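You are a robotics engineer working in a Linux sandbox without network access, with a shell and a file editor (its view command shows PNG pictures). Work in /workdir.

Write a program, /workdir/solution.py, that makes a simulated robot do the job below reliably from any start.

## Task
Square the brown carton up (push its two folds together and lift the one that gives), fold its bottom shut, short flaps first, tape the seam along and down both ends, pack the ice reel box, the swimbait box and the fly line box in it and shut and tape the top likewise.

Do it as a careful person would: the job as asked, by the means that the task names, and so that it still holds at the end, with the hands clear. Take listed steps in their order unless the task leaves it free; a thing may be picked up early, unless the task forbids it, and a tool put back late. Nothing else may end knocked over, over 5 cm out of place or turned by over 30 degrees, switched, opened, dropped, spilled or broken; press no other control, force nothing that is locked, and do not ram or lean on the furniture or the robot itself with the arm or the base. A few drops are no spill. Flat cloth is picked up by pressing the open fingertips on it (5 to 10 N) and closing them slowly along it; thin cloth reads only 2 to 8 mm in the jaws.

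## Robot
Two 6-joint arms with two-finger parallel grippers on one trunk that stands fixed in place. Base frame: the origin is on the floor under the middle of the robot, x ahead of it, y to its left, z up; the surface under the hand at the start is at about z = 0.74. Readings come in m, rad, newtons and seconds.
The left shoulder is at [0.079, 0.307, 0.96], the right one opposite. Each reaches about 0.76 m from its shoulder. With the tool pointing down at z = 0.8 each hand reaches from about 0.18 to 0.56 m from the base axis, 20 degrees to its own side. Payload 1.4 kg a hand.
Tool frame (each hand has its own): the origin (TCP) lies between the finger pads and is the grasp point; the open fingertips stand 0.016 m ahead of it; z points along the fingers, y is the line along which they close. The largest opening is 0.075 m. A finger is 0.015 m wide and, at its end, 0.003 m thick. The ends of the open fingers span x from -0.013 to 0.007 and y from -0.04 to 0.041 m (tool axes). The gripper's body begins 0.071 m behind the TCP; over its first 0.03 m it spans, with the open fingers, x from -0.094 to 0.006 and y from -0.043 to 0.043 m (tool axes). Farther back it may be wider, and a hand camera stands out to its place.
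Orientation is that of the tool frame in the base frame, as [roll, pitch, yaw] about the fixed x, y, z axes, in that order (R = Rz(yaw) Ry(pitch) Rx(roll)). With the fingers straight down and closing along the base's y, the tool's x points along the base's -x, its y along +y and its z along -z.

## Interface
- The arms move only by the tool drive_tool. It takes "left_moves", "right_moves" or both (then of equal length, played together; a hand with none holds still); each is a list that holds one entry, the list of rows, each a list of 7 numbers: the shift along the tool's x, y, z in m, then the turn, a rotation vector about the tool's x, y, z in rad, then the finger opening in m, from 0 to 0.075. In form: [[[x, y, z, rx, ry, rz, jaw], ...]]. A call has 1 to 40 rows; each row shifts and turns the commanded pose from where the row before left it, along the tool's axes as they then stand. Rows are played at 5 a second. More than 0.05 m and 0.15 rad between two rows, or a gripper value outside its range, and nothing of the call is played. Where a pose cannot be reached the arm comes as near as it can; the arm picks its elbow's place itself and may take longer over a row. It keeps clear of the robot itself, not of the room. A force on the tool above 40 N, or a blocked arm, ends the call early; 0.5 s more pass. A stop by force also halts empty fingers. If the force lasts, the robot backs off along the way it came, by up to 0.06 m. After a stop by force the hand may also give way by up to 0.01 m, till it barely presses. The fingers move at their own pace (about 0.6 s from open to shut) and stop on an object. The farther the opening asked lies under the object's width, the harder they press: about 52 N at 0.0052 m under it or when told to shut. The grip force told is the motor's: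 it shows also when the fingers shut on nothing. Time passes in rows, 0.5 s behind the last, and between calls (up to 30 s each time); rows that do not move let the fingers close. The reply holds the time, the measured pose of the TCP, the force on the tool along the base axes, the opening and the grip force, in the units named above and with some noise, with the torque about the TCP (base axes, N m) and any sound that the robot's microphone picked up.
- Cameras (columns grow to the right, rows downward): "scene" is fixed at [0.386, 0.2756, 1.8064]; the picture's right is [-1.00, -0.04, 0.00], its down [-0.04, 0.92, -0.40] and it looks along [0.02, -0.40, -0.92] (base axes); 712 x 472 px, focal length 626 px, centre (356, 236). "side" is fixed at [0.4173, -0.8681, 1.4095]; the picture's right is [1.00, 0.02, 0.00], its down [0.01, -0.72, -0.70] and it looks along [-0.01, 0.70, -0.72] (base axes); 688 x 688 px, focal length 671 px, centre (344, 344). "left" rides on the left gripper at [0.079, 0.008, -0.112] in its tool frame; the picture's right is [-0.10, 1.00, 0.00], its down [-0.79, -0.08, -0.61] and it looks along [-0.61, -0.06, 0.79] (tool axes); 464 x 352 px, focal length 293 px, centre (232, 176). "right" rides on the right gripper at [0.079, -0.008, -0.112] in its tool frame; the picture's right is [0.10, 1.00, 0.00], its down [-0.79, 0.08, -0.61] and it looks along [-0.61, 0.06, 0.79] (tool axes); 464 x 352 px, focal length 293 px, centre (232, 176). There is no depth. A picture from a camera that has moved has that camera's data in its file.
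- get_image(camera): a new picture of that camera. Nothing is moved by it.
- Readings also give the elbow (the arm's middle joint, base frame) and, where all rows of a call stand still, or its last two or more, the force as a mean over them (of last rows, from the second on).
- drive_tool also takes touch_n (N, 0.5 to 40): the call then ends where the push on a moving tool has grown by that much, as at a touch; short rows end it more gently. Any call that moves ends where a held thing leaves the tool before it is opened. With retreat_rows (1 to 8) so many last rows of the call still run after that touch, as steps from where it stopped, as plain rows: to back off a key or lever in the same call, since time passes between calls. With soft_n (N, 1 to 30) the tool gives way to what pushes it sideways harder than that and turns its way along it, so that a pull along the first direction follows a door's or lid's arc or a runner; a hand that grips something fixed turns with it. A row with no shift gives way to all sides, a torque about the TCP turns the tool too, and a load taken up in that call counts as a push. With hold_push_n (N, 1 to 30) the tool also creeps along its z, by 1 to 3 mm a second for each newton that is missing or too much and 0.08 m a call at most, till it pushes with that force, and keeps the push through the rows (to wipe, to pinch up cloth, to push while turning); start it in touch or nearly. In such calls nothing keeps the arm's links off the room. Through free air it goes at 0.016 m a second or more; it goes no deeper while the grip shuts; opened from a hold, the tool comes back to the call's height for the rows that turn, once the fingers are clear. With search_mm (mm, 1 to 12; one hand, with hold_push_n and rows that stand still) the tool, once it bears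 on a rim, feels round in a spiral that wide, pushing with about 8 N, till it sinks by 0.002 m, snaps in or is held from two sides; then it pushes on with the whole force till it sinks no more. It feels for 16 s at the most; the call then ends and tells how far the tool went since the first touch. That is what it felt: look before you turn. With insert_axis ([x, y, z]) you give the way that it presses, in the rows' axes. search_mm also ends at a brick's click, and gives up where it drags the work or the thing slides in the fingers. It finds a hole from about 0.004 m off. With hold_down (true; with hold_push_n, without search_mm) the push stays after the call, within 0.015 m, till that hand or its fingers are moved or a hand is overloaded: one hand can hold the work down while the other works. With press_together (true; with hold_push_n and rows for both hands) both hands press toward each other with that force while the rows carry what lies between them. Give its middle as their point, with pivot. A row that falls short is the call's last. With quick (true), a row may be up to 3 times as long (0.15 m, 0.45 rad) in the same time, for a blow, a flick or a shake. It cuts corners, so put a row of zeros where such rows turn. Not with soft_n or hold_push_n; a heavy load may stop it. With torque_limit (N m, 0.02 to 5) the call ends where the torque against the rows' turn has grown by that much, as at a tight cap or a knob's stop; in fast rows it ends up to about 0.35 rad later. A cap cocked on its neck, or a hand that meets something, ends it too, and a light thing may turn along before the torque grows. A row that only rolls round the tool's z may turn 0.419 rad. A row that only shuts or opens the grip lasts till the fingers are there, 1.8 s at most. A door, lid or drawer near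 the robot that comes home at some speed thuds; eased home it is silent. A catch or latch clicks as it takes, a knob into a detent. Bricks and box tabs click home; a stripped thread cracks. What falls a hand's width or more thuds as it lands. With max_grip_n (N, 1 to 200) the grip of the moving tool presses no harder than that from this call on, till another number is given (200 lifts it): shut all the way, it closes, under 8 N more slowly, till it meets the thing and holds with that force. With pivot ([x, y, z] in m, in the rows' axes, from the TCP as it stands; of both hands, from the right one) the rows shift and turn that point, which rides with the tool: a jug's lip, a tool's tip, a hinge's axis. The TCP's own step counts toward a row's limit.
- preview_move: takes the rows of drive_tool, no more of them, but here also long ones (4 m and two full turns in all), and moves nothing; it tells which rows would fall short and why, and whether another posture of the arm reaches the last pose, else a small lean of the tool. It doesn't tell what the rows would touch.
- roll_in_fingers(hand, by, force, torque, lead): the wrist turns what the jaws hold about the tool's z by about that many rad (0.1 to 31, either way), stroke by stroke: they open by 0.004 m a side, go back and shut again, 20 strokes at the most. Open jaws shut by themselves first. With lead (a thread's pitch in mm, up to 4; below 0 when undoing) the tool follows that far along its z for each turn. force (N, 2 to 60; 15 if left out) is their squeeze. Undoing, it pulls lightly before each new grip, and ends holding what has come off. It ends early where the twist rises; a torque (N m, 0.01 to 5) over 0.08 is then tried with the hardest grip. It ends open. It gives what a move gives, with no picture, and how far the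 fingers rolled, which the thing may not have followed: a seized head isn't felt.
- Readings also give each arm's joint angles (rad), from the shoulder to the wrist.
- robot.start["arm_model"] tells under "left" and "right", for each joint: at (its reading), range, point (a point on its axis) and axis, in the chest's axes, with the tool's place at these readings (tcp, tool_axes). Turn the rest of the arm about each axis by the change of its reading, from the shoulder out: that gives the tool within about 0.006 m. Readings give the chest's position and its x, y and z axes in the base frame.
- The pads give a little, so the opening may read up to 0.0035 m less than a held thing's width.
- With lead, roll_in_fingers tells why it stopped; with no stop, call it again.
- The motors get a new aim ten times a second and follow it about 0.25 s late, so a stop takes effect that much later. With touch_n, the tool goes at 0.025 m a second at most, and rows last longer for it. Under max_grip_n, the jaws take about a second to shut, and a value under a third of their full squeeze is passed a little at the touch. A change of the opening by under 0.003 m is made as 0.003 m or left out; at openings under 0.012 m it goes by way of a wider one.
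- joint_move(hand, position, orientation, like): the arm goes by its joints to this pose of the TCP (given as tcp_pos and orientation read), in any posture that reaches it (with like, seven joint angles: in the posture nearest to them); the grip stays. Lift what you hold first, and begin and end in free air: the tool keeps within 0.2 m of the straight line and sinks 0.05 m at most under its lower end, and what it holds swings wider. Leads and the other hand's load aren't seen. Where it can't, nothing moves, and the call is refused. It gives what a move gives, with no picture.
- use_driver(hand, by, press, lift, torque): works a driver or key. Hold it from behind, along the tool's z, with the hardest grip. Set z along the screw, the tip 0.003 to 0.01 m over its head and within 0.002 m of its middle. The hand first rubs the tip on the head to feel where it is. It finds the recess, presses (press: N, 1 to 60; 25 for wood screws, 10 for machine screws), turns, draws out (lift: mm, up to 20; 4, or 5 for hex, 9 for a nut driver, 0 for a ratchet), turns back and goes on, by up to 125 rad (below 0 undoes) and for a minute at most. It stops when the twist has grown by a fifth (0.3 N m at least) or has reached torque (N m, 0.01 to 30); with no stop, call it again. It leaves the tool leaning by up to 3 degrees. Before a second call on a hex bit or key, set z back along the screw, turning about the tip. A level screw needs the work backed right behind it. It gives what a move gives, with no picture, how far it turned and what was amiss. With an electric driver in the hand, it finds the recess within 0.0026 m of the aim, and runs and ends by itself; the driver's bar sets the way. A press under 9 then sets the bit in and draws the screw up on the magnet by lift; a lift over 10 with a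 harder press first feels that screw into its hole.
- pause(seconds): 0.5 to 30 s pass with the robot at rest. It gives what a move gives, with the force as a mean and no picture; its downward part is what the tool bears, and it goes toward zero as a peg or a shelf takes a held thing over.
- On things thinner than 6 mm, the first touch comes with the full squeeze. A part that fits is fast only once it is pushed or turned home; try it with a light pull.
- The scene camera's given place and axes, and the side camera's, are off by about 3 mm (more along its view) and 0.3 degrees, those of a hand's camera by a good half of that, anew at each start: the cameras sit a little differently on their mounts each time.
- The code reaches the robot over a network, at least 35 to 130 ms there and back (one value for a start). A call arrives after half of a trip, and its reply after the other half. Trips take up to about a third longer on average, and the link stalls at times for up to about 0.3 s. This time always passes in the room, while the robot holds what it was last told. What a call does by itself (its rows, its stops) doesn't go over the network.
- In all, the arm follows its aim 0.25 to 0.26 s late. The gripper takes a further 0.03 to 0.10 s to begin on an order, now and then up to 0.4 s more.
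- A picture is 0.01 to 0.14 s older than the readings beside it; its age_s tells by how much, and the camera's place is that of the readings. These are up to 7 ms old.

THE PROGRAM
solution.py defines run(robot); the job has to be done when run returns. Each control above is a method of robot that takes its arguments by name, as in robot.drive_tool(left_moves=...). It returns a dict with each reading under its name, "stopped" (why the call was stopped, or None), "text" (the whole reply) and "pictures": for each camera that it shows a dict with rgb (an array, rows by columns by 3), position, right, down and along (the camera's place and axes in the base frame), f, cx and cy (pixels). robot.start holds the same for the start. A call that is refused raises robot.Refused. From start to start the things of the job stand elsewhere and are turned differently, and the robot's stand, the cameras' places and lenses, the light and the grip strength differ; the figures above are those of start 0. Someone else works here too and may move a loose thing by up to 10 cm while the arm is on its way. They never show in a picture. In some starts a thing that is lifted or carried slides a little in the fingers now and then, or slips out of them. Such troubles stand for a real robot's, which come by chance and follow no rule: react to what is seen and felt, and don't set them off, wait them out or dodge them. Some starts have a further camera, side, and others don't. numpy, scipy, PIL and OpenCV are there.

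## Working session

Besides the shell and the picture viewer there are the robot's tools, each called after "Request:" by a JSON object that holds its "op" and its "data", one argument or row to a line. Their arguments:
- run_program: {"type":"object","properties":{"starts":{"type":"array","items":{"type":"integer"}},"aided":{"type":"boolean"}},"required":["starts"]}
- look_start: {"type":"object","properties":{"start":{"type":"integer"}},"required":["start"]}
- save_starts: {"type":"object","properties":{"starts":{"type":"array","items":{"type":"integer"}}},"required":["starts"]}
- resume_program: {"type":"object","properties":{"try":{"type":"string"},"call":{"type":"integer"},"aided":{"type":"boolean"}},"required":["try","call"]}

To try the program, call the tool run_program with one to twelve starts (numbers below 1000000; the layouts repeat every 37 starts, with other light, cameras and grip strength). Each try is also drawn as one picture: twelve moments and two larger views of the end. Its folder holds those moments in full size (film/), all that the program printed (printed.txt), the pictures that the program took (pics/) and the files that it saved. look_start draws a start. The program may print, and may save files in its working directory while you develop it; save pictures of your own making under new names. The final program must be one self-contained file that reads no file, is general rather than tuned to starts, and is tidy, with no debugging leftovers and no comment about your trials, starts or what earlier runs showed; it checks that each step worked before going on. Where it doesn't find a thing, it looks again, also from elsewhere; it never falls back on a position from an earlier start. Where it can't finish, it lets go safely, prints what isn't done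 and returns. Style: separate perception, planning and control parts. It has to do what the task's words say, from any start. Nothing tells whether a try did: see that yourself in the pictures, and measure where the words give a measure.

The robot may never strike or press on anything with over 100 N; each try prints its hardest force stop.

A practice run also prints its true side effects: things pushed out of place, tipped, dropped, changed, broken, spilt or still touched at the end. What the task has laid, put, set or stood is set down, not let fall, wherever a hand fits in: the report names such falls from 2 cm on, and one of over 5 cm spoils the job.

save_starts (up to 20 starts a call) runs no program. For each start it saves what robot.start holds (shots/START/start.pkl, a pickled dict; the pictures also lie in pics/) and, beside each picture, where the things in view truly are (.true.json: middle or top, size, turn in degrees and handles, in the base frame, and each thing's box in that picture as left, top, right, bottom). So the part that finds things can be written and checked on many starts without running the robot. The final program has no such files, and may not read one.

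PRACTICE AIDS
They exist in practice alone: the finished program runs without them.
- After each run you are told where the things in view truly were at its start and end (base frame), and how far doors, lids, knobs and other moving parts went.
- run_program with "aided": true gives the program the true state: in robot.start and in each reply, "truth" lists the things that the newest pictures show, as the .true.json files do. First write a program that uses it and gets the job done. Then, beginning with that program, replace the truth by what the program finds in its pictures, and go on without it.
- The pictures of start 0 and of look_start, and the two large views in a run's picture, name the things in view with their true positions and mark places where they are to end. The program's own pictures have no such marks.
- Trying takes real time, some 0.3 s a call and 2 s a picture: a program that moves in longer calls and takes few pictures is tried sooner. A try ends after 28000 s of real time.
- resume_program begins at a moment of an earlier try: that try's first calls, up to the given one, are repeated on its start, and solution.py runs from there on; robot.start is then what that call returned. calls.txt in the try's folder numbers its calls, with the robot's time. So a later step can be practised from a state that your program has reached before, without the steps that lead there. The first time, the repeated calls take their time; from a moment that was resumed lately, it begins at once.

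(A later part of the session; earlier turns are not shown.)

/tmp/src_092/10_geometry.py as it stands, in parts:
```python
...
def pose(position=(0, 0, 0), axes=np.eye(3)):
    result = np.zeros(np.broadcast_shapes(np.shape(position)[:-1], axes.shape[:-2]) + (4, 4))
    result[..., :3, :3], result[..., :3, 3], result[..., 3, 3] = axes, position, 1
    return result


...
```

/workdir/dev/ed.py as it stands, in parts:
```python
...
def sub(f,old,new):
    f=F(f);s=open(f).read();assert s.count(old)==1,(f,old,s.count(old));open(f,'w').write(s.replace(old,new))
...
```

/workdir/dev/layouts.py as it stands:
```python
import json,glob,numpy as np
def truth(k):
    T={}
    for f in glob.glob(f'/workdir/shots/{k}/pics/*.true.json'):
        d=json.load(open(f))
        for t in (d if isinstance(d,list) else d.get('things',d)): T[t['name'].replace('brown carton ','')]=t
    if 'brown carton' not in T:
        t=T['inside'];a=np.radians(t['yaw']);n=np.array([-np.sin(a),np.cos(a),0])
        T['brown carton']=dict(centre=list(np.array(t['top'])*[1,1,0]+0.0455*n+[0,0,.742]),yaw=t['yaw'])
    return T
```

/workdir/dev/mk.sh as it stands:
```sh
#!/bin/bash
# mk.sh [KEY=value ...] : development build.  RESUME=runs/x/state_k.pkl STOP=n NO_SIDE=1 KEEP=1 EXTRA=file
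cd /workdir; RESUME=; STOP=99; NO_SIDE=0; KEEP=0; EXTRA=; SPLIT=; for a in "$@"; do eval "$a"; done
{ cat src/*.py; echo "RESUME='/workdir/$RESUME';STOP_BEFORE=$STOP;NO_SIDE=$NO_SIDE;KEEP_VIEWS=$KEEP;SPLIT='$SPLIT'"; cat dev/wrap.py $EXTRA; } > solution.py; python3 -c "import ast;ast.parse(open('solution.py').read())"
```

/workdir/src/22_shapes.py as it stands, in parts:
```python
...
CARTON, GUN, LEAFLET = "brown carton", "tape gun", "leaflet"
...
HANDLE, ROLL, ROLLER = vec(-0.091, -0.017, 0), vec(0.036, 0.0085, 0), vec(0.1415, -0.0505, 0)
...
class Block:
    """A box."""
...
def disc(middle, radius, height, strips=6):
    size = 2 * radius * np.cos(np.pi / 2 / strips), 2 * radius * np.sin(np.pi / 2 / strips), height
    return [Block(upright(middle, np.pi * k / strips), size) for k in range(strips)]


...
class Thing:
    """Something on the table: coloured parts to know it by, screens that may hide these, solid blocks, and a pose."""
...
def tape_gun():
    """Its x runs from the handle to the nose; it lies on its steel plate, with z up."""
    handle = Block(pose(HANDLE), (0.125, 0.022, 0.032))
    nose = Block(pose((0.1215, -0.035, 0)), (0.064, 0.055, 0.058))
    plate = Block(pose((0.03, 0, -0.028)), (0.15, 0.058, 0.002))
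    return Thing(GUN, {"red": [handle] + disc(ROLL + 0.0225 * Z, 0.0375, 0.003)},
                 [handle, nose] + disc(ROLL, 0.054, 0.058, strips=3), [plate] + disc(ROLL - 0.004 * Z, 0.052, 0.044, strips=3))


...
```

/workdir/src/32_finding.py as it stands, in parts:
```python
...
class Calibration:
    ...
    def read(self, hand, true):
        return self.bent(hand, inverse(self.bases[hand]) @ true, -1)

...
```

```bash
cd /workdir; cat src/70_job.py
```

```text
# ----------------------------------------------------------------------------------------------
# Control: the job, step by step
# ----------------------------------------------------------------------------------------------

class Job:
    def __init__(self, robot):
        self.scene = Scene()
        self.rig = Rig(robot, self.scene)
        self.lookout = Lookout(self.rig)
        self.squaring_place = self.squaring_worth = self.gun_home = self.taken_from = None
        self.gun_taken = self.taped = self.flap_doubted = False
        self.packed = {}

    def steps(self):
        return [("finding the things", self.survey),
                ("making room", self.make_room),
                ("laying the carton straight", self.lay_straight),
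                ("squaring the carton up", self.square_up),
                ("standing the carton bottom up", self.stand_up),
                ("folding the bottom's short flaps", self.shut_shorts),
                ("folding the bottom's long flaps", self.shut_longs),
                ("taping the bottom", self.seal),
                ("turning the carton over", self.turn_over),
                *[("packing the " + name, functools.partial(self.pack, name)) for name in PACKING],
                ("folding the top's short flaps", self.shut_shorts),
                ("folding the top's long flaps", self.shut_longs),
                ("taping the top", self.seal),
                ("putting the tape gun back", self.return_gun)]

    def achieve(self, done, act, attempts=4):
        """Act until a check is passed; after a mishap, back out and take stock before going on."""
        tried = 0
        while tried < attempts:
            try:
                if done():
                    return
                act()
                tried += 1
            except Mishap as mishap:
                print("trying again:", mishap)
                self.recover(closely=tried > 0 or not isinstance(mishap, Moved))
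                tried += 0.5 if isinstance(mishap, Moved) else 1
        if not done():
            raise Stuck("too many attempts have failed")

    def clear_hands(self):
        """Back out of the work, lay down what is held and draw the arms back."""
        rig = self.rig
        for attempt in range(4):
            with contextlib.suppress(Mishap):
                rig.withdraw()
                if attempt % 2:
                    rig.rest(*set(HANDS) - set(rig.held))
                for hand, (name, _) in list(rig.held.items()):
                    if name == GUN:
                        self.lay_gun(self.taken_from)
                    else:
                        self.set_down(hand, self.taken_from)
                return rig.rest(*HANDS)
        if rig.held:
            raise Stuck("a hand cannot lay down what it holds")

    def recover(self, closely):
        self.clear_hands()
        views, fallen = self.lookout.views(), self.rig.fallen
        with contextlib.suppress(Mishap):
            self.lookout.relocate_carton(views, closely)
            for name in [GUN, *ITEMS]:
                if name in fallen and name in ITEMS and self.lookout.sees_inside("left", name):
                    self.note_packed(name)
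                elif name in fallen:
                    self.lookout.find_anew(name, views)
                elif name in self.scene.things:
                    self.lookout.locate(name, views)

    def approach(self, name, goals, opening=None):
        """Bring hands to poses near a thing and look again. Gives the small shift that the new look asks for."""
        before = self.scene.things[name].frame
        for hand, goal in goals.items():
            self.rig.travel(hand, goal, opening[hand] if isinstance(opening, dict) else opening)
        now = self.lookout.locate(name, self.lookout.views(*goals)).frame
        distance, angle = gap(before, now)
        if distance > 0.015 or angle > 6 * DEG:
            raise Moved(f"the {name} is not where it was")
        return now @ inverse(before)

    def survey(self):
        self.lookout.survey()
        self.gun_home = self.scene.things[GUN].frame

    # Boxes

    def take(self, name, hand, grip):
        rig, box = self.rig, self.scene.things[name]
        tool = self.approach(name, {hand: shifted(box.frame @ grip, HOVER * Z)}, OPEN) @ box.frame @ grip
        rig.follow({hand: [shifted(tool, 0.03 * Z), tool]}, 0.08)
        rig.set_fingers(hand, 0, force=12, rows=6)
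        if abs(rig.gap(hand) - width_in(box, grip) + 0.002) > 0.006:
            rig.set_fingers(hand, OPEN)
            raise Mishap(f"the grip has missed the {name}")
        self.taken_from = rig.hold(hand, name, grip, tool)
        rig.follow({hand: [shifted(tool, 0.025 * Z)]}, 0.08)

    def transfer(self, name, goals):
        try:
            hand, grip, goal = plan_transfer(self.scene, name, goals)
        except Mishap:
            return self.pull(name)
        self.take(name, hand, grip)
        self.set_down(hand, goal)

    def set_down(self, hand, goal):
        rig, (name, grip) = self.rig, self.rig.held[hand]
        rig.travel(hand, shifted(goal @ grip, 0.025 * Z))
        rig.follow({hand: [shifted(goal @ grip, -0.001 * Z)]}, 0.05)
        rig.release(hand)
        rig.set_fingers(hand, OPEN)
        self.scene.put(at(self.scene.things[name], goal))
        rig.follow({hand: [shifted(goal @ grip, HOVER * Z)]})
        self.lookout.locate(name, self.lookout.views(hand))

    def pull(self, name):
        stroke, way = plan_pull(self.scene, name)
        self.rig.play(stroke.moved(self.approach(name, {stroke.hand: stroke.tools[0]}, 0)), speed=0.05)
        thing = self.scene.things[name]
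        self.scene.put(at(thing, shifted(thing.frame, way)))
        self.lookout.inspect(name, [stroke.hand])

    def make_room(self):
        self.squaring_place, self.squaring_worth = plan_squaring_place(self.scene.without(*ITEMS))
        self.clear_way(0.012)

    def clear_way(self, leeway=0.025):
        """Set aside any box that lies where the carton is to go; someone may have moved one there."""
        views = self.lookout.views()
        for name in [GUN, *ITEMS]:
            self.lookout.locate(name, views)
        self.park(lambda name: intrusion(self.scene.things[name], needed_room(self.scene, self.squaring_place)) < leeway)

    def park(self, lies_well):
        """Take the boxes that fail a test to where they are out of the way and in easy reach."""
        scene, needed = self.scene, needed_room(self.scene, self.squaring_place)
        for name in sorted(ITEMS, key=lambda name: -scene.things[name].frame[1, 3]):
            self.achieve(lambda: lies_well(name), lambda: self.transfer(name, parking_spots(scene, name, needed)))

    # The flat carton

    def lay_straight(self):
        def lies_straight():
            place, enough = self.scene.carton.place(), min(0.15, 0.7 * self.squaring_worth)
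            distance, angle = gap(place, self.squaring_place)
            return (distance < 0.012 and angle < 3 * DEG or squaring_worths(self.scene, place[None])[0] > enough
                    and stand_up_worth(self.scene, place) > enough)

        self.achieve(lies_straight, lambda: self.slide(lying(self.squaring_place, FLAT)), attempts=7)

    def slide(self, goal):
        strokes, reached = plan_slide(self.scene, goal)
        shift = self.approach(CARTON, {stroke.hand: stroke.tools[0] for stroke in strokes}, 0)
        self.rig.play(*[stroke.moved(shift) for stroke in strokes], speed=0.06)
        self.scene.put(at(self.scene.carton, shift @ reached))
        self.lookout.locate(CARTON, self.lookout.views(*HANDS))

    def square_up(self):
        self.clear_way()
        self.achieve(lambda: abs(self.scene.carton.lean) < 20 * DEG, self.square, attempts=5)

    def square(self):
        if self.scene.carton.is_flat():
            self.lay_straight()
        rig, carton = self.rig, self.scene.carton
        squaring = Squaring(carton.place(), carton.lean + SHUT)
        self.approach(CARTON, squaring.beside(0.035), {"left": 0, "right": OPEN})
        squaring.place = self.scene.carton.place()
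        rig.follow({hand: [squaring.beside(0.015)[hand], tool] for hand, tool in squaring.beside(-0.006).items()}, 0.05)
        squaring.levels = {hand: np.clip(apply(rig.at(hand), point)[2] - TABLE, -0.006, 0.004)
                           for hand, point in (("left", TIP), ("right", PAD_EDGE))}
        rig.play(*squaring.lift(), speed=0.05)
        rig.follow({"right": [squaring.steady()]}, 0.04)
        rig.follow({"left": [squaring.prop(0.014, 0.01), squaring.prop(0.13, 0.13)]})
        rig.follow({"right": squaring.overbend()}, 0.04)
        rig.pause(8)
        rig.follow({"right": squaring.release()}, 0.06)
        squared, *others = opening_stages(squaring.place)
        self.scene.put(squared)
        self.lookout.inspect(CARTON, HANDS, *others)

    # Moving the carton

    def stand_up(self):
        self.clear_way()
        self.achieve(lambda: self.scene.carton.stands(), lambda: self.tip(taping_places(self.scene)), attempts=6)

    def turn_over(self):
        self.clear_way()
        with contextlib.suppress(Stuck):
            self.park(functools.partial(is_handy, self.scene))
        self.scene.put(self.scene.carton.folded(range(4), SHUT).other_end())
        self.taped = False
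        self.achieve(lambda: self.scene.carton.stands(), lambda: self.tip(packing_places(self.scene)), attempts=8)

    def tip(self, places):
        """Take the carton a quarter turn nearer to standing at one of these places, from where that can be done."""
        scene = self.scene
        if scene.carton.frame[2, 2] < -0.7:
            return self.squeeze_carry(*self.plan_at(rolling_places(scene), plan_lay_down, 0.025, 8 * DEG))
        if planned_worth(plan_stand_up, scene, places) < 2 * LEAST:
            with contextlib.suppress(NoWay):
                if scene.carton.lower.min() > FOLDED:
                    self.bring_to(lying_places(scene), 0.01, 4 * DEG)
                else:
                    self.squeeze_carry(*plan_lay_down(scene)[1:])
        self.pinch_carry(*plan_stand_up(scene, places)[1:])

    def clasp(self, clasp, shift):
        self.rig.follow({clasp.hand: shift @ clasp.tools}, 0.06)
        self.rig.set_fingers(clasp.hand, clasp.shut, clasp.force, rows=5)
        if self.rig.gap(clasp.hand) < BOARD / 3:
            raise Mishap("the grip has missed the flap")

    def unclasp(self, clasp):
        self.rig.set_fingers(clasp.hand, min(max(clasp.opening, self.rig.gap(clasp.hand) + 0.02), OPEN), rows=3)

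    def pinch_carry(self, hand, grip, hover, way):
        rig, carton = self.rig, self.scene.carton
        rig.make_way(hand, way @ grip)
        clasp = Clasp(hand, [carton.frame @ hover, carton.frame @ grip])
        self.clasp(clasp, self.approach(CARTON, {hand: clasp.tools[0]}, clasp.opening))
        rig.follow({hand: way[:-1] @ grip}, 0.08, 0.45)
        rig.follow({hand: way[-1:] @ grip}, 0.04)
        self.unclasp(clasp)
        pinched = np.argmin([board.distance(apply(grip, TIP)) for board in carton.solids[1::3]])
        carried = at(carton, way[-1])
        self.scene.put(carried if carton.stands() else carried.squared(pinched))
        rig.follow({hand: [way[-1] @ hover]})
        self.lookout.inspect(CARTON, None, carried)

    def bring_to(self, places, distance=0.018, angle=6 * DEG):
        """Slide the standing carton to one of the first of these poses: by a free flap, or else by two walls."""
        scene, goals = self.scene, self.scene.carton.resting(places[:12])

        def is_there():
            scene.put(scene.carton.like(goals[0]))
            distances, angles = gap(scene.carton.frame, goals)
            return np.any((distances < distance) & (angles < angle))

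        def slide():
            try:
                plan = plan_pinch(scene, goals)[1:]
            except Mishap:
                return self.slide(goals[0])
            self.pinch_carry(*plan)

        with contextlib.suppress(Stuck):
            self.achieve(is_there, slide, attempts=3)

    def plan_at(self, places, planner, *tolerances):
        """Plan work on the carton at the first of some places; if the arms are cramped there, at the best of the others."""
        self.bring_to(places, *tolerances)
        if planned_worth(planner, self.scene) < 2.5 * LEAST:
            self.bring_to(best_place(self.scene, places, planner)[None], 0.008, 3 * DEG)
        return planner(self.scene)[1:]

    def squeeze_carry(self, strokes, goal):
        shift = self.approach(CARTON, {stroke.hand: stroke.tools[0] for stroke in strokes}, OPEN)
        self.rig.play(*[stroke.moved(shift) for stroke in strokes], speed=0.05, spin=0.3)
        unmoved = self.scene.carton
        self.scene.put(at(unmoved, shift @ goal))
        self.lookout.inspect(CARTON, HANDS, unmoved)

    # Flaps

    def shut_shorts(self):
        self.achieve(lambda: not self.raised(SHORTS, CREASED), lambda: self.shut_short(self.raised(SHORTS, CREASED)[0]),
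                     attempts=8)

    def shut_longs(self):
        self.achieve(lambda: not self.raised(LONGS, BENT), lambda: self.shut_long(self.raised(LONGS, BENT)[0]), attempts=7)

    def raised(self, flaps, angle):
        """Those of the upper flaps that are folded by less than this angle."""
        return [index for index in flaps if self.scene.carton.upper[index] < angle]

    def shut_short(self, index):
        def is_square():
            return abs(self.scene.carton.lean) < 4 * DEG + 0.2 * self.scene.carton.upper[:2].max()

        self.achieve(is_square, self.tuck)
        if self.raised([index], FOLDED):
            self.fold(index)
        if not self.raised([index], FOLDED):
            self.crease(index)

    def shut_long(self, index):
        """A long flap that does not go down has jammed on the short ones, which are then creased once more."""
        self.fold(index)
        if len(self.raised(LONGS, BENT)) == 2:
            for short in SHORTS:
                self.shut_short(short)

    def tuck(self):
        rig, (clasps, ways) = self.rig, self.plan_at(taping_places(self.scene), plan_tuck)
        shift = self.approach(CARTON, {clasp.hand: clasp.tools[0] for clasp in clasps}, PINCH_OPENING)
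        for clasp in clasps:
            self.clasp(clasp, shift)
        rig.follow({hand: shift @ way[:-3] for hand, way in ways.items()}, 0.04, 0.3)
        rig.pause(4)
        rig.follow({hand: shift @ way[-3:-1] for hand, way in ways.items()}, 0.04, 0.3)
        for clasp in clasps:
            self.unclasp(clasp)
        rig.follow({hand: shift @ way[-1:] for hand, way in ways.items()}, 0.06)
        self.scene.put(self.scene.carton.changed(lean=0.3 * self.scene.carton.lean))
        self.lookout.inspect_flaps(clasps[0].hand, [0], SPRINGS_TO * TUCK)

    def fold(self, index):
        strokes, comes, leaves = self.plan_at(taping_places(self.scene), functools.partial(plan_fold, index=index))
        shift, back = self.approach(CARTON, comes, 0), int(SPRINGS_TO * len(strokes[0].tools))
        self.rig.play(*[stroke.moved(shift) for stroke in strokes], speed=0.04, spin=0.4)
        self.rig.pause(4)
        self.rig.follow({stroke.hand: shift @ [*stroke.tools[:back - 1:-1], leaves[stroke.hand]] for stroke in strokes}, 0.06)
        self.lookout.inspect_flaps(strokes[0].hand, [index], SPRINGS_TO * BENDS[index])

    def crease(self, index):
        """Folded card springs back, so a short flap is pinched far down against its wall for a while."""
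        clasp, = self.plan_at(taping_places(self.scene), functools.partial(plan_straddle, index=index))
        shift = self.approach(CARTON, {clasp.hand: clasp.tools[0]}, clasp.opening)
        self.clasp(clasp, shift)
        self.rig.pause(9)
        self.unclasp(clasp)
        self.rig.follow({clasp.hand: shift @ clasp.tools[::-1]}, 0.08)
        self.lookout.inspect_flaps(clasp.hand, [index], SHUT)

    # The tape gun

    def take_gun(self, grip):
        rig, gun = self.rig, self.scene.things[GUN]
        tool = self.approach(GUN, {"right": shifted(gun.frame @ grip, GUN_HOVER * Z)}, GUN_OPENING) @ gun.frame @ grip
        rig.follow({"right": [shifted(tool, 0.03 * Z), tool]}, 0.08, still=1)
        rig.set_fingers("right", 0, rows=5)
        if abs(rig.gap("right") - width_in(gun, grip)) > 0.004:
            rig.set_fingers("right", GUN_OPENING)
            raise Mishap("the grip has missed the " + GUN)
        self.taken_from = rig.hold("right", GUN, grip, tool)
        if not self.gun_taken:
            self.gun_home, self.gun_taken = self.taken_from, True
        rig.follow({"right": [tool, shifted(tool, 0.03 * Z)]}, 0.06)

    def lay_gun(self, goal):
        rig, tool = self.rig, goal @ self.rig.held["right"][1]
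        rig.travel("right", shifted(tool, 0.03 * Z))
        rig.follow({"right": [tool]}, 0.04)
        rig.release("right")
        rig.follow({"right": [tool]}, 0.04)
        rig.set_fingers("right", GUN_OPENING)
        self.scene.put(at(self.scene.things[GUN], goal))
        rig.follow({"right": [shifted(tool, GUN_HOVER * Z)]})
        if goal[2, 2] > 0.99:
            self.lookout.locate(GUN, self.lookout.views("right"))

    def shift_gun(self, goals):
        """Lay the gun down at one of these poses; one that has fallen is first drawn into reach and righted."""
        fallen_over = quarters_over(self.scene.things[GUN].frame) != 0
        try:
            grip, goal = plan_gun_shift(self.scene, righting_poses(self.scene) if fallen_over else goals)
        except NoWay:
            return self.pull(GUN)
        self.take_gun(grip)
        self.lay_gun(goal)
        if fallen_over:
            self.rig.rest("right")
            self.lookout.find_anew(GUN, [self.lookout.look_over("right", *goal[:2, 3])] + self.lookout.views())

    def fetch_gun(self, grip):
        """The grip for taping is mostly out of reach, so the gun is first laid down turned."""
        scene = self.scene
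        self.achieve(lambda: gun_worth(scene, scene.things[GUN].frame, grip)[0] > 2 * LEAST,
                     lambda: self.shift_gun(gun_stands(scene, self.gun_home, grip)), attempts=7)
        self.take_gun(grip)

    def return_gun(self):
        def is_home():
            distance, angle = gap(self.scene.things[GUN].frame, self.gun_home)
            return distance < 0.03 and angle < 18 * DEG and GUN not in self.rig.fallen

        self.achieve(is_home, lambda: self.shift_gun(gun_spots(self.scene, around(self.gun_home, 0.016, 12 * DEG), 0.003)[::5]),
                     attempts=7)
        self.rig.rest(*HANDS)

    # Taping

    def seal(self):
        self.achieve(lambda: self.taped and self.lookout.inspect_tape(), self.tape, attempts=9)

    def tape(self):
        self.shut_longs()
        rig, (taping,) = self.rig, self.plan_at(taping_places(self.scene), plan_taping)
        self.fetch_gun(taping.grip)
        rig.travel("right", shifted(taping.stroke("start").tools[0], 0.04 * Z))
        taping = Taping(self.scene, [self.lookout.inspect_load("right", from_aside=True)])
        rig.follow({"right": taping.stroke("start").tools[:1]}, 0.06)
        self.begin_strip(taping)
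        self.end_strip(taping)
        self.taped = True
        self.lay_gun(self.taken_from)

    def roll_on(self, *strokes, **manner):
        """Lay tape, which must be heard to come off the roll before it is heard to part. Gives how often it rips."""
        self.rig.heard.clear()
        self.rig.play(*strokes, **manner)
        sounds = [sound for sound in self.rig.heard if sound in ("rip", "snap")]
        if sounds[:1] != ["rip"]:
            raise Mishap("the tape has parted" if sounds else "the tape has not taken hold")
        return sounds.count("rip")

    def begin_strip(self, taping):
        """The left hand shuts the long flaps and holds them till the tape is up one end and over the corner.

        A flap that looks raised twice in a row is left to the closer inspection that follows the taping.
        """
        rig = self.rig
        self.approach(CARTON, {"left": taping.pressed(0, [OVER_FLAPS], [0]).tools[0]}, OPEN)
        for opening, height, push in ((OPEN, 0.04, 0), (0.06, 0.028, 5), (0.04, 0.013, 10), (HOLD_OPENING, 0, HOLD_PUSHES[0])):
            rig.openings["left"] = opening
            rig.play(taping.pressed(0, [height], [push]), speed=0.04, still=1)
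        if taping.left_over_top(0, rig.at("left")) > 0.01:
            raise Mishap("the long flaps do not shut")
        self.flap_doubted = not self.lookout.sees_shut(self.lookout.views("left")) and not self.flap_doubted
        if self.flap_doubted:
            raise Mishap("a long flap has slipped past the fingers")
        self.scene.put(self.scene.carton.folded(range(4), SHUT))
        leaving = taping.pressed(0, [0, OVER_FLAPS], [0, 0])
        self.roll_on(taping.stroke("start"), speed=0.035, still=2)
        self.lookout.glance(CARTON, self.lookout.views("left"))
        self.roll_on(taping.stroke("corner"), speed=0.035)
        rig.play(leaving, speed=0.08)
        self.lookout.glance(CARTON, self.lookout.views("left"))
        rig.rest("left")

    def end_strip(self, taping):
        rig = self.rig
        self.roll_on(taping.stroke("seam"), speed=0.04)
        rig.travel("left", taping.pressed(1, [OVER_TOP], [0]).tools[0], HOLD_OPENING)
        self.lookout.glance(CARTON, self.lookout.views("left"))
        rig.play(taping.pressed(1, [0, 0], [0, HOLD_PUSHES[1]]), speed=0.05)
        if self.roll_on(*taping.backed("end"), speed=0.03) < 2:
            rig.play(*taping.backed("again"), speed=0.03)
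        rig.play(*taping.backed("cut"), speed=0.03, spin=0.25)
        rig.play(taping.pressed(1, [0, OVER_TOP], [0, 0]), speed=0.08)
        rig.rest("left")

    # Packing

    def pack(self, name):
        self.achieve(lambda: name in self.packed, lambda: self.put_in(name), attempts=6)

    def put_in(self, name):
        rig, scene = self.rig, self.scene
        level = FLOOR + (max(self.packed.values()) if len(self.packed) == 2 else 0)
        try:
            hand, grip, way = self.plan_at(packing_places(scene), functools.partial(plan_packing, name=name, level=level),
                                           0.025, 10 * DEG)
        except NoWay:
            return self.transfer(name, packing_stands(scene, name, level))
        self.take(name, hand, grip)
        self.approach(CARTON, {hand: way[0] @ grip})
        grip = self.lookout.inspect_load(hand)
        tools = plan_packing(scene, name, level, (hand, grip))[3] @ grip
        rig.travel(hand, tools[0])
        try:
            rig.follow({hand: tools[1:3]}, 0.06)
            if rig.follow({hand: tools[3:]}, 0.03, touch_n=10) and rig.at(hand)[2, 3] > tools[-1, 2, 3] + 0.008:
                raise Mishap("the hand has caught on the carton")
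            rig.release(hand)
            rig.set_fingers(hand, rig.gap(hand) + 0.008)
        finally:
            rig.follow({hand: [tool for tool in tools[::-1] if tool[2, 3] > rig.at(hand)[2, 3]] or tools[:1]}, 0.08)
        if not self.lookout.sees_inside(hand, name):
            rig.fallen.add(name)
            raise Mishap(f"the {name} is not in the carton")
        self.note_packed(name)

    def note_packed(self, name):
        box = self.scene.things.pop(name)
        self.rig.fallen.discard(name)
        self.packed[name] = 2 * box.solids[0].half[np.abs(box.frame[2, :3]).argmax()]


def run(robot):
    job = Job(robot)
    steps = job.steps()
    for index, (_, step) in enumerate(steps):
        try:
            step()
        except (Stuck, Mishap) as trouble:
            print(f"Giving up: {trouble}. Not done:", ", ".join(name for name, _ in steps[index:]) + ".")
            with contextlib.suppress(Stuck):
                job.clear_hands()
            return
    print("The carton is packed and taped shut.")
```

```bash
cd /workdir; cat dev/wrap.py; cat dev/ed.py; cat dev/at.sh
```

```text
# ======================= development wrapper (not part of the program) =======================
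import pickle, sys, types, glob, time, traceback, os, builtins
np.set_printoptions(precision=3, suppress=True, linewidth=220)
class Dev:
    truth = {}; fresh = (); calls = 0; clock = 0; log = None; job = None; nview = 0
def dlog(*a):
    print(f'[{Dev.calls} {Dev.clock:.0f}s]', *a, file=Dev.log, flush=True)
class Spy:
    def __init__(s, robot):
        s.robot = robot; s.start = robot.start; s.Refused = robot.Refused; s.note(robot.start)
        if NO_SIDE and 'side' in s.start.get('pictures', {}):
            s.start = dict(s.start); s.start['pictures'] = {k: v for k, v in s.start['pictures'].items() if k != 'side'}
    def note(s, r):
        Dev.clock = r.get('clock', Dev.clock)
        for t in r.get('truth') or []:
            n = t['name'].replace('red ', ''); o = Dev.truth.get(n)
            if o and (n in ITEMS or n == GUN) and n not in [v[0] for v in (Dev.job.rig.held.values() if Dev.job else ())] and (np.linalg.norm(np.subtract(t['centre'], o['centre'])) > .004 or abs(t['yaw'] - o['yaw']) > 3):
                dlog('   MOVED', n, o['centre'], o['yaw'], '->', t['centre'], t['yaw'], t['tilt'])
        for t in r.get('truth') or []: Dev.truth[t['name'].replace('brown carton ', '').replace('red ', '')] = t
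        Dev.fresh = [t['name'].replace('brown carton ', '').replace('red ', '') for t in r.get('truth') or []]
    def __getattr__(s, name):
        def call(**kw):
            r = getattr(s.robot, name)(**kw); Dev.calls += 1; s.note(r)
            if name != 'get_image':
                ex = [l for l in r['text'].split('\n') if l and not l.startswith(('left_', 'right_', 'clock', 'chest', 'left joints', 'right joints', 'stops so far'))]
                if ex: dlog('   !', ex)
            return r
        return call
def state():
    T = Dev.truth
    if 'brown carton' not in T: return ''
    g = lambda n: (f"{T[n]['now']:.0f}" + ('' if n in Dev.fresh else '?')) if n in T else '-'
    c = T['brown carton']
    return f"w{g('right wall')} b " + ' '.join(g(n + ' bottom flap') for n in ('left', 'right', 'front', 'back')) + ' t ' + ' '.join(g(n + ' top flap') for n in ('left', 'right', 'front', 'back')) + f" @{c['centre'][0]:.3f},{c['centre'][1]:.3f},{c['centre'][2]:.3f} y{c['yaw']:.0f} t{c['tilt']:.0f}"
def xyy(f): return f"({f[0,3]:.3f},{f[1,3]:.3f},{f[2,3]:.3f},{heading(f[:3,0])/DEG:.0f})"
def error(thing):
    T = Dev.truth
    if thing.name not in T: return 'no truth'
    t = T[thing.name]; stale = '' if thing.name in Dev.fresh else '(stale)'
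    if thing.name == CARTON:
        mine = [thing.blocks()[k].frame[:3, 3] for k in (6, 9)]
        e = min((m - t['centre'] for m in mine), key=np.linalg.norm)
        ax = np.array(T['front bottom flap']['axis']) if 'front bottom flap' in T else swung(X, Y, t['yaw'] * DEG)
        return f"err{(1000*e).round(1)} {wrap(heading(thing.frame[:3,0])-heading(ax),np.pi)/DEG:+.1f}d lean{thing.lean/DEG:.1f} up{(thing.upper/DEG).round()} {stale} {state()}"
    return f"err{(1000*(thing.frame[:3,3]-t['centre'])).round(1)} {wrap(heading(thing.frame[:3,0])-t['yaw']*DEG,2*np.pi if thing.name==GUN else np.pi)/DEG:+.1f}d tilt{t['tilt']} {stale}"
def caller(skip=('follow', 'play', 'f', 'travel', 'look', 'rest', 'make_way')):
    f = sys._getframe(2); names = []
    while f and f.f_code.co_name in skip: names.append(f.f_code.co_name); f = f.f_back
    return f'{f.f_code.co_name}:{f.f_lineno}' + ('>travel' if 'travel' in names else '')
def patch(cls, name, after):
    old = getattr(cls, name)
    def f(s, *a, **k):
        r = old(s, *a, **k); after(s, r, *a, **k); return r
    setattr(cls, name, f)
def true_blocks():
    out = {}
    for n, t in Dev.truth.items():
        if 'pivot' in t:
            c, a = np.array(t['centre']), unit(np.array(t['axis'], float)); o = c - t['pivot']; o = unit(o - a * (o @ a))
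            short = n.split()[0] in ('left', 'right')
            size = (FLAP, (0.143 if short else 0.213), BOARD) if 'flap' in n else ((0.15, 0.0934, BOARD) if short else (0.22, 0.101, BOARD))
            out[''.join(w[0] for w in n.split()) + ('' if n in Dev.fresh else '?')] = Block(pose(c, np.column_stack([o, a, cross(o, a)])), size)
        elif n in ITEMS and t['tilt'] < 10: out[n[:3]] = Block(upright(vec(*t['centre']), t['yaw'] * DEG), ITEMS[n][1])
        elif n == GUN and t['tilt'] < 10:
            for k, b in enumerate(moved(upright(vec(*t['centre']), t['yaw'] * DEG), tape_gun().solids)): out[f'gun{min(k,2)}' + "'" * (k - 2)] = b
    out['table'] = TABLE_BLOCK
    return out
def contacts(rig, h, near=.003):
    balls = rig.balls(h); o = ''
    for n, b in true_blocks().items():
        if h in rig.held and n[:3] in rig.held[h][0]: continue
        d = b.distance(balls[:, :3]) - balls[:, 3]
        for g, sl in (('f', FINGERS), ('P', PALM), ('L', LINKS), ('H', slice(59, None))):
            if len(d[sl]) and d[sl].min() < near: k = d[sl].argmin(); o += f" {g}{k % 15 if g == 'f' else k}:{n}{1000*d[sl].min():+.0f}"
    return o
def after_follow(s, r, paths, *a, **k):
    o = caller()
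    for h in paths:
        d = inverse(s.sent[h]) @ read_pose(s.reading, h)
        o += f" | {h[0]}{s.at(h)[:3,3]} e{(1000*(read_pose(s.reading,h)[:3,3]-s.sent[h][:3,3])).round()} {np.linalg.norm(rotvec_of(d))/DEG:.1f}d F{s.force(h).round()} g{1000*s.gap(h):.0f}{contacts(s, h)}"
        if h in s.held and s.held[h][0] in Dev.fresh:
            n, g = s.held[h]; f = s.at(h) @ inverse(g); o += f" held{(1000 * (np.array(Dev.truth[n]['centre']) - f[:3, 3]) @ s.at(h)[:3, :3]).round()}"
    dlog(o + (roller_note(s) if 'right' in paths else ''), '' if 'travel' in o else state())
patch(Rig, 'follow', after_follow)
_follow = Rig.follow
def f(s, paths, *a, **k):
    who = caller().split(':')[0]; n = len(next(iter(paths.values())))
    if who not in SPLIT.split(',') or n < 4 or 'travel' in caller(): return _follow(s, paths, *a, **k)
    for i in range(0, n, 2):
        r = _follow(s, {h: p[i:i + 2] for h, p in paths.items()}, *a, **k)
        if KEEP_VIEWS:
            c = 'side' if 'side' in s.calibration.cameras else 'scene'
            cv2.imwrite(f'snap_{Dev.calls:04d}.png', np.asarray(s.robot.get_image(camera=c)['pictures'][c]['rgb'], np.uint8)[..., ::-1])
    return r
Rig.follow = f
patch(Rig, 'set_fingers', lambda s, r, h, *a, **k: dlog('fingers', h, f"{1000*s.gap(h):.1f}mm {s.reading[h+'_gripper_force']}N"))
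patch(Rig, 'pause', lambda s, r, *a: dlog('pause', a, state()))
patch(Lookout, 'locate', lambda s, r, name, views, *a: dlog('LOC', name, xyy(r.frame), [v.camera[:2] for v in views], error(r)))
patch(Lookout, 'search', lambda s, r, thing, *a: dlog('FOUND', r.name, xyy(r.frame), error(r)))
patch(Lookout, 'inspect_flaps', lambda s, r, *a: dlog('FLAPS', xyy(s.scene.carton.frame), error(s.scene.carton)))
patch(Calibration, 'fit', lambda s, r, *a: dlog('CAL', r.hits, r.shown, [(s.offsets[h] / DEG).round(1) for h in HANDS], error(r.thing)))
_view_init = View.__init__
def view_init(s, camera, picture, calibration, arms):
    _view_init(s, camera, picture, calibration, arms)
    s.recipe = (int(np.asarray(picture['rgb'], np.int64).sum()), {k: v for k, v in picture.items() if k != 'rgb'}, [np.float32(a) for a in arms])
View.__init__ = view_init
def keep(kind, *what):
    with open('fits.pkl', 'ab') as h: Dump(h).dump((Dev.calls, kind, dict(Dev.truth), *what))
_refined = refined
def after_load(s, g, hand, *a, **k):
    n = s.rig.held[hand][0]; t = Dev.truth.get(n); f = s.scene.things[n].frame; o = ''
    if t:
        o = f"err{(1000*(f[:3,3]-t['centre']) @ f[:3,:3]).round(1)}"
        if n == GUN: o += f" handle{(1000*(apply(f,HANDLE)-t['handles'][0]) @ f[:3,:3]).round(1)}"
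    dlog('LOAD', n, g[:3, 3].round(4), g[:3, 2].round(3), o, '' if n in Dev.fresh else '(stale)')
patch(Lookout, 'inspect_load', after_load)
def refined(views, thing, *a):
    fit = _refined(views, thing, *a)
    if sys._getframe(1).f_code.co_name in ('glance', '<genexpr>', 'inspect_flaps', 'inspect_load') and sys._getframe(2).f_code.co_name != 'find':
        dlog('   fit', thing.name, fit.hits, fit.shown, f'{fit.share:.2f}'); keep('refined', views, thing, a, fit.thing)
    return fit
_find = find
def find(views, thing, *a):
    fit = _find(views, thing, *a); dlog('   find', thing.name, fit.hits, fit.shown, f'{fit.share:.2f}', len(views)); keep('find', views, thing, a, fit.thing); return fit
_wfr = with_flap_read
def with_flap_read(views, carton, index, hiding, trust=2.0):
    r = _wfr(views, carton, index, hiding, trust)
    if abs(r.upper[index] - carton.upper[index]) > 12 * DEG: dlog('   flap', index, round(carton.upper[index] / DEG), '->', round(r.upper[index] / DEG)); keep('flap', views, carton, (hiding, index, trust), r)
    return r
class Dump(pickle.Pickler):
    def persistent_id(s, o):
        if isinstance(o, Spy): return 'robot'
        if isinstance(o, View): return ('view', o.camera, o.frame, *o.recipe)
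        if isinstance(o, (type, types.FunctionType)) and globals().get(o.__name__) is o: return o.__name__
    def reducer_override(s, o):
        if globals().get(type(o).__name__) is type(o) and hasattr(o, '__dict__') and type(o).__module__ == Dev.__module__: return (object.__new__, (type(o),), o.__dict__)
        return NotImplemented
def dump(o, f):
    with open(f, 'wb') as h: Dump(h).dump(o)
    np.savetxt(f[:-3] + 'key', state_key(o[0].rig.reading))
def state_key(r): return vec(r['clock'] / 1000, *r['left_tcp_pos'], *r['right_tcp_pos'], *r['left_joint angles'], *r['right_joint angles'])
def undump(f, robot=None):
    class U(pickle.Unpickler):
        def persistent_load(s, p): return robot if p == 'robot' else globals()[p]
    return U(open(f, 'rb')).load()
def run(robot):
    Dev.log = open('log.txt', 'w'); spy = Spy(robot); first = 0; t0 = time.time()
    if robot.start['clock'] > 0:
        f = os.environ.get('STATE') or RESUME
        if not f.endswith('pkl'):
            f = min(glob.glob('/workdir/runs/*/state_*.key'), key=lambda p: np.abs(np.loadtxt(p) - state_key(robot.start)).sum())[:-3] + 'pkl'
            print('state', f[14:], np.abs(np.loadtxt(f[:-3] + 'key') - state_key(robot.start)).sum().round(3))
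        job, first, Dev.calls, Dev.truth = undump(f, spy); job.rig.reading = robot.start if 'left_tcp_pos' in robot.start else job.rig.reading
        Dev.fresh = (); job.rig.calibration.take(job.rig.calibration.values)
    else: job = Job(spy)
    Dev.job = job
    for k, (name, step) in enumerate(job.steps()):
        if k < first: continue
        if k >= STOP_BEFORE: break
        job.rig.pause(0.5); dump((job, k, Dev.calls, Dev.truth), f'state_{k}.pkl'); dlog('=====', k, name, f'real={time.time()-t0:.0f}')
        try: step()
        except Exception:
            tb = traceback.extract_tb(sys.exc_info()[2]); print('FAILED', k, name, repr(sys.exc_info()[1]), '<'.join(f'{f.name}:{f.lineno}' for f in tb[::-1][:6])); return
    job.rig.pause(0.5); dump((job, k + (k < STOP_BEFORE), Dev.calls, Dev.truth), f'state_{k + (k < STOP_BEFORE)}.pkl')
    print(f'end call {Dev.calls} t={Dev.clock:.0f} real={time.time()-t0:.0f}', state())
_print = builtins.print
def print(*a, **k):
    _print(*a, **k)
    if 'file' not in k and Dev.log: _print('PRINT', *a, file=Dev.log, flush=True)
def revive(robot, f):
    """For experiments at any call: the job of an earlier state, with the hands where they are now."""
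    Dev.log = open('log.txt', 'w'); spy = Spy(robot)
    job, _, _, truth = undump('/workdir/runs/' + f, spy); Dev.truth = {**truth, **Dev.truth}; Dev.job = job; rig = job.rig; rig.calibration.take(rig.calibration.values)
    rig.reading = robot.start if 'left_tcp_pos' in robot.start else spy.pause(seconds=.5)
    rig.sent = {h: read_pose(rig.reading, h) for h in HANDS}
    rig.openings = {h: 0 if rig.reading[h + '_gripper_force'] > 2 else min(rig.gap(h), OPEN) for h in HANDS}
    return job
_tape_contrasts = tape_contrasts if 'tape_contrasts' in globals() else None
def tape_contrasts(*a):
    r = _tape_contrasts(*a); dlog('TAPE', r.round(2)); return r
def roller_note(rig):
    if rig.held.get('right', [0])[0] != GUN or GUN not in Dev.truth or 'handles' not in Dev.truth[GUN]: return ''
    F = inverse(rig.scene.carton.frame); g = F @ rig.at('right') @ inverse(rig.held['right'][1]); t = Dev.truth[GUN]
    c, h = (apply(F, vec(*p)) for p in (t['centre'], t['handles'][0]))
    a = np.arctan2((c - h)[2], (c - h)[0]) - np.arctan2(.017, .091); r = c + ROLLER[0] * swung(X, Z, a) + ROLLER[1] * swung(Z, -X, a)
    return f" roller{(1000*apply(g, ROLLER)).round()} true{(1000*r).round()}" if abs(r[1]) < .03 and abs(r[0]) < .2 else ''
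import os;os.chdir('/workdir')
import glob
def F(f): return glob.glob('src/'+f+'*')[0] if f[0].isdigit() else f
def sub(f,old,new):
    f=F(f);s=open(f).read();assert s.count(old)==1,(f,old,s.count(old));open(f,'w').write(s.replace(old,new))
def cut(f,a,b,new):
    f=F(f);s=open(f).read();assert s.count(a)==1,(f,a,s.count(a));i=s.index(a);j=s.index(b,i+1) if b else len(s);open(f,'w').write(s[:i]+new+s[j:])
#!/bin/bash
# at.sh RUN STEP : the call at which to resume
d=$(ls -d /workdir/runs/$1*); python3 - "$d" "$2" <<'E'
import sys
d,k=sys.argv[1:]; t=1000*float(open(f'{d}/state_{k}.key').readline())
L=[l.split() for l in open(d+'/calls.txt')]; L=[l for l in L if len(l)>3 and l[3]=='pause']
print(d.split('/')[-1],k,min(L,key=lambda l:abs(float(l[1])-t)))
E
```

```bash
cd /workdir; cat > /tmp/e1.py <<'E'
exec(open('/workdir/dev/ed.py').read())
sub('22','''    return Thing(GUN, {"red": [handle] + disc(ROLL + 0.0225 * Z, 0.0375, 0.003)},
''','''    rounded_handle = [Block(pose(HANDLE), size) for size in ((0.125, 0.022, 0.026), (0.125, 0.014, 0.034))]
    return Thing(GUN, {"red": rounded_handle + disc(ROLL + 0.0225 * Z, 0.0375, 0.003)},
''')
E
python3 /tmp/e1.py; cat src/47_plan_gun.py; grep -n "" runs/092_start53/calls.txt | sed -n 320,345p; grep -n "=====" runs/092_start53/log.txt
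```

```text
# ----------------------------------------------------------------------------------------------
# Planning: taking the tape gun up and laying it down. It is the right hand's tool
# ----------------------------------------------------------------------------------------------

GUN_OPENING, GUN_HOVER = 0.055, 0.06


def gun_grip(camera, along, rake):
    """Tool poses in the gun's frame that take the handle from the hub's side; camera is 1 where that is at the nose."""
    camera, along = np.asarray(camera)[..., None], np.asarray(along)[..., None]
    return pose(along * X + HANDLE[1] * Y - 0.008 * Z, tool_axes(swung(-Z, X, rake), camera * swung(X, Z, rake)))


def gun_grips(gun):
    """All grips on the handle from above that keep off the roll, and how much speaks against each."""
    camera, along, rake = grid(vec(-1, 1), vec(-0.115, -0.09, -0.075, -0.045), np.arange(-40, 41, 10) * DEG)
    grips = turned(gun_grip(camera, along, rake), -quarters_over(gun.frame) * SHUT * X, HANDLE)
    hand = np.vstack([both_fingers(GUN_OPENING), PALM_BALLS])
    keep = clearance(moved_balls(grips, hand), gun.solids) > 0.002
    return grips[keep], (np.abs(along + 0.045) + 0.05 * np.abs(rake))[keep]


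def quarters_over(frame):
    """By how many quarter turns about its handle a gun has rolled from lying hub up."""
    return round(np.arctan2(frame[2, 1], frame[2, 2]) / SHUT)


def gun_worth(scene, frames, grips):
    """The worth of taking or leaving the gun at these poses with these grips."""
    tools = (frames @ grips).reshape(-1, 4, 4)
    score = worth("right", [tools, shifted(tools, GUN_HOVER * Z)], GUN_OPENING, scene.blocks(GUN))
    return np.where(clearance(arm_balls("right", tools, GUN_OPENING), [TABLE_BLOCK]) > -0.001, score, 0)


def gun_spots(scene, frames, room):
    """Those poses at which the gun lies on the table and clear of other things."""
    balls = moved_balls(frames, scene.things[GUN].load(pose()))
    free = clearance(balls, scene.blocks(GUN) + TRUNK) > room
    return frames[free & (scene.inland(apply(frames, [ROLL, ROLLER])).min(axis=1) > 0.01)]


def gun_stands(scene, home, grip):
    """Poses beside the work from which the gun can be taken with this grip, the best first."""
    spots = spots_in((0.27, 0.56), (-0.62, -0.39), 0.025)
    frames = gun_spots(scene, scattered(home, spots, np.arange(0, 101, 12) * DEG), 0.03)
    distance, angle = gap(frames, home)
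    score = gun_worth(scene, frames, grip)
    rating = np.minimum(score, 0.22) - 0.3 * distance - 0.03 * angle - np.maximum(frames[:, 1, 3] + 0.46, 0)
    order = np.argsort(-rating)
    return some(frames[order[score[order] > 2 * LEAST][:60]], "to lay the " + GUN)


def righting_poses(scene):
    """Poses in which a gun that has fallen on its edge or hub tips a quarter turn toward lying hub up, when let go."""
    gun = scene.things[GUN]
    over = quarters_over(gun.frame)
    attitudes = [rot(np.sign(over) * 20 * DEG * X)] if abs(over) == 1 else [
        rot(sense * 10 * DEG * X) @ axes for sense, axes in zip((-1, 1), GUN_ON_EDGE)]
    spots = spots_in((0.3, 0.58), (-0.6, -0.3), 0.04)
    frames = np.concatenate([scattered(gun.resting(pose(axes=axes)), spots, np.arange(0, 360, 30) * DEG) for axes in attitudes])
    frames = gun_spots(scene, frames, 0.04)
    return frames[np.argsort(-scene.inland(frames[:, :3, 3]))]


def plan_gun_shift(scene, goals):
    """A grip with which the gun can be taken where it is and laid down at one of the goals; and that goal."""
    grips, costs = gun_grips(scene.things[GUN])
    score = np.minimum(gun_worth(scene, scene.things[GUN].frame, grips),
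                       gun_worth(scene, goals[:, None], grips).reshape(len(goals), len(grips)))
    rating = 1 + np.minimum(score, 0.2) - costs - np.linspace(0, 0.07, len(goals))[:, None]
    goal, grip = best(np.append(np.where(score > LEAST, rating, 0), np.zeros((1, len(grips))), axis=0), "move the " + GUN)
    return grips[grip], goals[goal]


320:320 632.6 s drive_tool
321:321 634.6 s drive_tool
322:322 636.3 s drive_tool
323:323 645.0 s drive_tool
324:324 647.6 s drive_tool
325:325 647.8 s get_image
326:326 648.0 s get_image
327:327 648.2 s get_image
328:328 649.1 s drive_tool
329:329 654.8 s drive_tool
330:330 655.6 s drive_tool
331:331 660.3 s drive_tool
332:332 662.8 s drive_tool
333:333 663.0 s get_image
334:334 663.2 s get_image
335:335 663.4 s get_image
336:336 667.8 s drive_tool
337:337 668.0 s get_image
338:338 671.7 s drive_tool
339:339 671.8 s get_image
340:340 671.9 s get_image
341:341 676.4 s drive_tool
342:342 677.4 s drive_tool
343:343 681.7 s drive_tool
344:344 681.9 s get_image
345:345 684.6 s drive_tool
2:[1 1s] ===== 0 finding the things real=1
34:[34 80s] ===== 1 making room real=107
70:[60 119s] ===== 2 laying the carton straight real=155
80:[71 137s] ===== 3 squaring the carton up real=174
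134:[113 240s] ===== 4 standing the carton bottom up real=266
161:[130 281s] ===== 5 folding the bottom's short flaps real=305
321:[271 534s] ===== 6 folding the bottom's long flaps real=560
354:[302 604s] ===== 7 taping the bottom real=635
```

```bash
cd /workdir; bash dev/mk.sh NO_SIDE=1; (timeout 500 python3 dev/dryrun.py 3 2>&1 | tail -30)
```

```text
 3 Ti S sq pr f34 f33 f22 f15 tape t11 G G Tf S r23 pr BEST(0.395,0.075,-64) pl Pl17 Pl19 pl Pl11 Pl20 Pl19 Pl19 pl f40 f31 f22 f22 tape t26 G G | 766s 269 calls, cpu 81s
```

```bash
cd /workdir; sed -n 372,420p runs/092_start53/log.txt | cut -c1-260; cat runs/092_start53/printed.txt
```

```text
[319 630s] LOC tape gun (0.522,-0.546,0.769,33) ['sc', 'ri'] err[-2.   1.8  0. ] -0.1d tilt0 
[320 633s] take_gun:2923 | r[ 0.495 -0.582  0.763] e[2. 3. 2.] 0.2d F[-0. -0. -0.] g55 w87 b 90 89 48 44 t 0 -0 2 1 @0.501,-0.133,0.866 y141 t90
[321 635s] fingers right 22.0mm 56.0N
[322 636s] take_gun:2931 | r[ 0.496 -0.582  0.789] e[ -5.   0. -12.] 2.8d F[ 0.  0. -6.] g22 held[-3.  2.  0.] w87 b 90 89 48 44 t 0 -0 2 1? @0.501,-0.133,0.866 y141 t90
[323 645s] tape:2983>travel | r[ 0.594 -0.297  1.098] e[  1.  -2. -11.] 4.2d F[-3.  1. -4.] g22 held[-7. -4.  2.] roller[159.   3.  43.] true[160.   6.  49.] 
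[324 648s] inspect_load:2522>travel | l[ 0.479 -0.214  1.105] e[ 1.  2. -1.] 0.3d F[-1.  1.  0.] g0 
[327 648s]    fit tape gun 62 199 0.31
PRINT trying again: the tape gun has shifted in the fingers
[328 649s] withdraw:2394 | l[ 0.481 -0.212  1.106] e[ 2.  1. -0.] 0.2d F[-2.  1. -0.] g0 | r[ 0.599 -0.298  1.102] e[  1.  -2. -10.] 3.5d F[-2.  0. -5.] g22 held[-7. -4.  2.] roller[164.   7.  46.] true[166.   9.  53.] w87 b 90 89 48 44 t 0 -0 2 1 @0.501,-0.13
[329 655s]    ! ['heard: thud', 'stopped in row 21 (right hand): the held thing left the tool; the commanded pose is now the measured one']
[330 656s]    MOVED tape gun [0.589, -0.462, 0.788] 98.0 -> [0.497, -0.471, 0.767] 127.0 176
[330 656s] withdraw:2394 | l[ 0.481 -0.212  1.107] e[ 0. -0.  1.] 0.1d F[-1.  2. -0.] g0 | r[ 0.596 -0.498  1.029] e[0. 0. 1.] 0.1d F[ 0. -0.  0.] g0 w87 b 90 89 48 44 t 0 -0 2 1 @0.501,-0.133,0.866 y141 t90
[331 660s] clear_hands:2641>travel | l[0.266 0.442 0.958] e[ 0.  1. -2.] 0.5d F[1. 1. 1.] g0 
[332 663s] clear_hands:2641>travel | r[ 0.266 -0.438  0.958] e[ 0.  3. -2.] 0.5d F[ 1. -0. -0.] g0 
[333 663s]    fit brown carton 70 87 0.80
[333 663s] LOC brown carton (0.446,-0.196,0.867,-40) ['sc'] err[-4.  -6.1  1. ] -1.5d lean-1.7 up[90. 88. 48. 44.] (stale) w87 b 90 89 48 44 t 0 -0 2 1 @0.501,-0.133,0.866 y141 t90
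[335 663s]    fit brown carton 128 147 0.87
[335 663s]    fit brown carton 128 147 0.87
[336 668s] inspect_flaps:2539>travel | r[ 0.419 -0.305  1.084] e[ 0. -1. -2.] 0.3d F[ 0. -1. -0.] g0 
[338 672s] inspect_flaps:2539>travel | l[0.371 0.078 0.988] e[ 0.  2. -0.] 0.6d F[-1. -1.  1.] g0 
[340 672s]    fit brown carton 281 385 0.73
[340 672s]    fit brown carton 281 385 0.73
[340 672s] LOC brown carton (0.445,-0.192,0.867,-39) ['ri', 'le', 'sc'] err[-5.6 -1.9  1. ] -0.6d lean-2.5 up[90. 88. 48. 46.]  w87 b 90 89 48 44 t 0 -0 2 1 @0.501,-0.133,0.866 y141 t90
[340 672s] FLAPS (0.445,-0.192,0.867,-39) err[-5.6 -1.8  1. ] -0.6d lean-2.4 up[90. 88. 48. 46.]  w87 b 90 89 48 44 t 0 -0 2 1 @0.501,-0.133,0.866 y141 t90
[340 672s]    find tape gun 22 66 0.33 1
[341 676s] search:2472>travel | l[0.264 0.441 0.955] e[-2.  0. -5.] 0.6d F[1. 1. 0.] g0 
[342 677s] search:2472>travel | l[0.267 0.441 0.96 ] e[ 0. -0.  0.] 0.5d F[-0. -1. -0.] g0 
[343 682s] search:2472>travel | r[ 0.267 -0.44   0.961] e[0. 1. 1.] 0.6d F[1. 0. 0.] g0 
[344 682s]    find tape gun 21 67 0.31 1
[345 685s] look_over:2434>travel | r[ 0.326 -0.404  0.976] e[2. 1. 1.] 0.7d F[-1.  0. -1.] g0 
[346 685s]    find tape gun 39 55 0.71 2
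[346 685s] FOUND tape gun (0.476,-0.493,0.791,133) err[-20.6 -21.6  24.1] +6.2d tilt176 
[346 685s]    fit ice reel box 14 22 0.64
[346 685s] LOC ice reel box (0.439,0.299,0.760,137) ['sc'] err[-1.7 -0.6  0. ] -0.2d tilt0 
[346 685s]    fit fly line box 0 0 0.00
[346 685s] LOC fly line box (0.568,0.236,0.757,76) ['sc'] err[-3.2 -3.9  0.5] +0.1d tilt0 
[346 685s]    fit swimbait box 3 10 0.30
[346 685s] LOC swimbait box (0.508,0.375,0.755,162) ['sc'] err[-8.8  1.3  0. ] -0.9d tilt0 
[347 691s] approach:2668>travel | r[ 0.449 -0.465  0.915] e[-0. -1.  1.] 0.3d F[-1.  1.  0.] g0 
[349 691s]    fit tape gun 42 229 0.18
[349 691s]    find tape gun 35 102 0.34 2
[349 691s]    find tape gun 12 52 0.23 2
[350 695s] search:2472>travel | r[ 0.269 -0.44   0.962] e[3. 1. 2.] 0.4d F[ 1. -0. -0.] g0 
[351 695s]    find tape gun 22 112 0.20 2
[352 698s] look_over:2434>travel | r[ 0.325 -0.404  0.977] e[1. 0. 1.] 0.3d F[-2. -0. -1.] g0 
[353 698s]    find tape gun 42 168 0.25 3
[354 702s] look_over:2434>travel | l[0.295 0.304 0.942] e[ 2. -0.  4.] 0.7d F[0. 0. 1.] g0 
[355 704s] look_over:2434>travel | l[0.293 0.304 0.937] e[-0.  0. -1.] 0.2d F[-1. -0. -0.] g0 
[356 704s]    find tape gun 19 77 0.25 4
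trying again: the grip has missed the flap
trying again: the tape gun has shifted in the fingers
FAILED 7 taping the bottom Stuck('the tape gun is nowhere to be seen') search:2481<f:3135<find_anew:2506<locate:2501<f:3135<approach:2669
```

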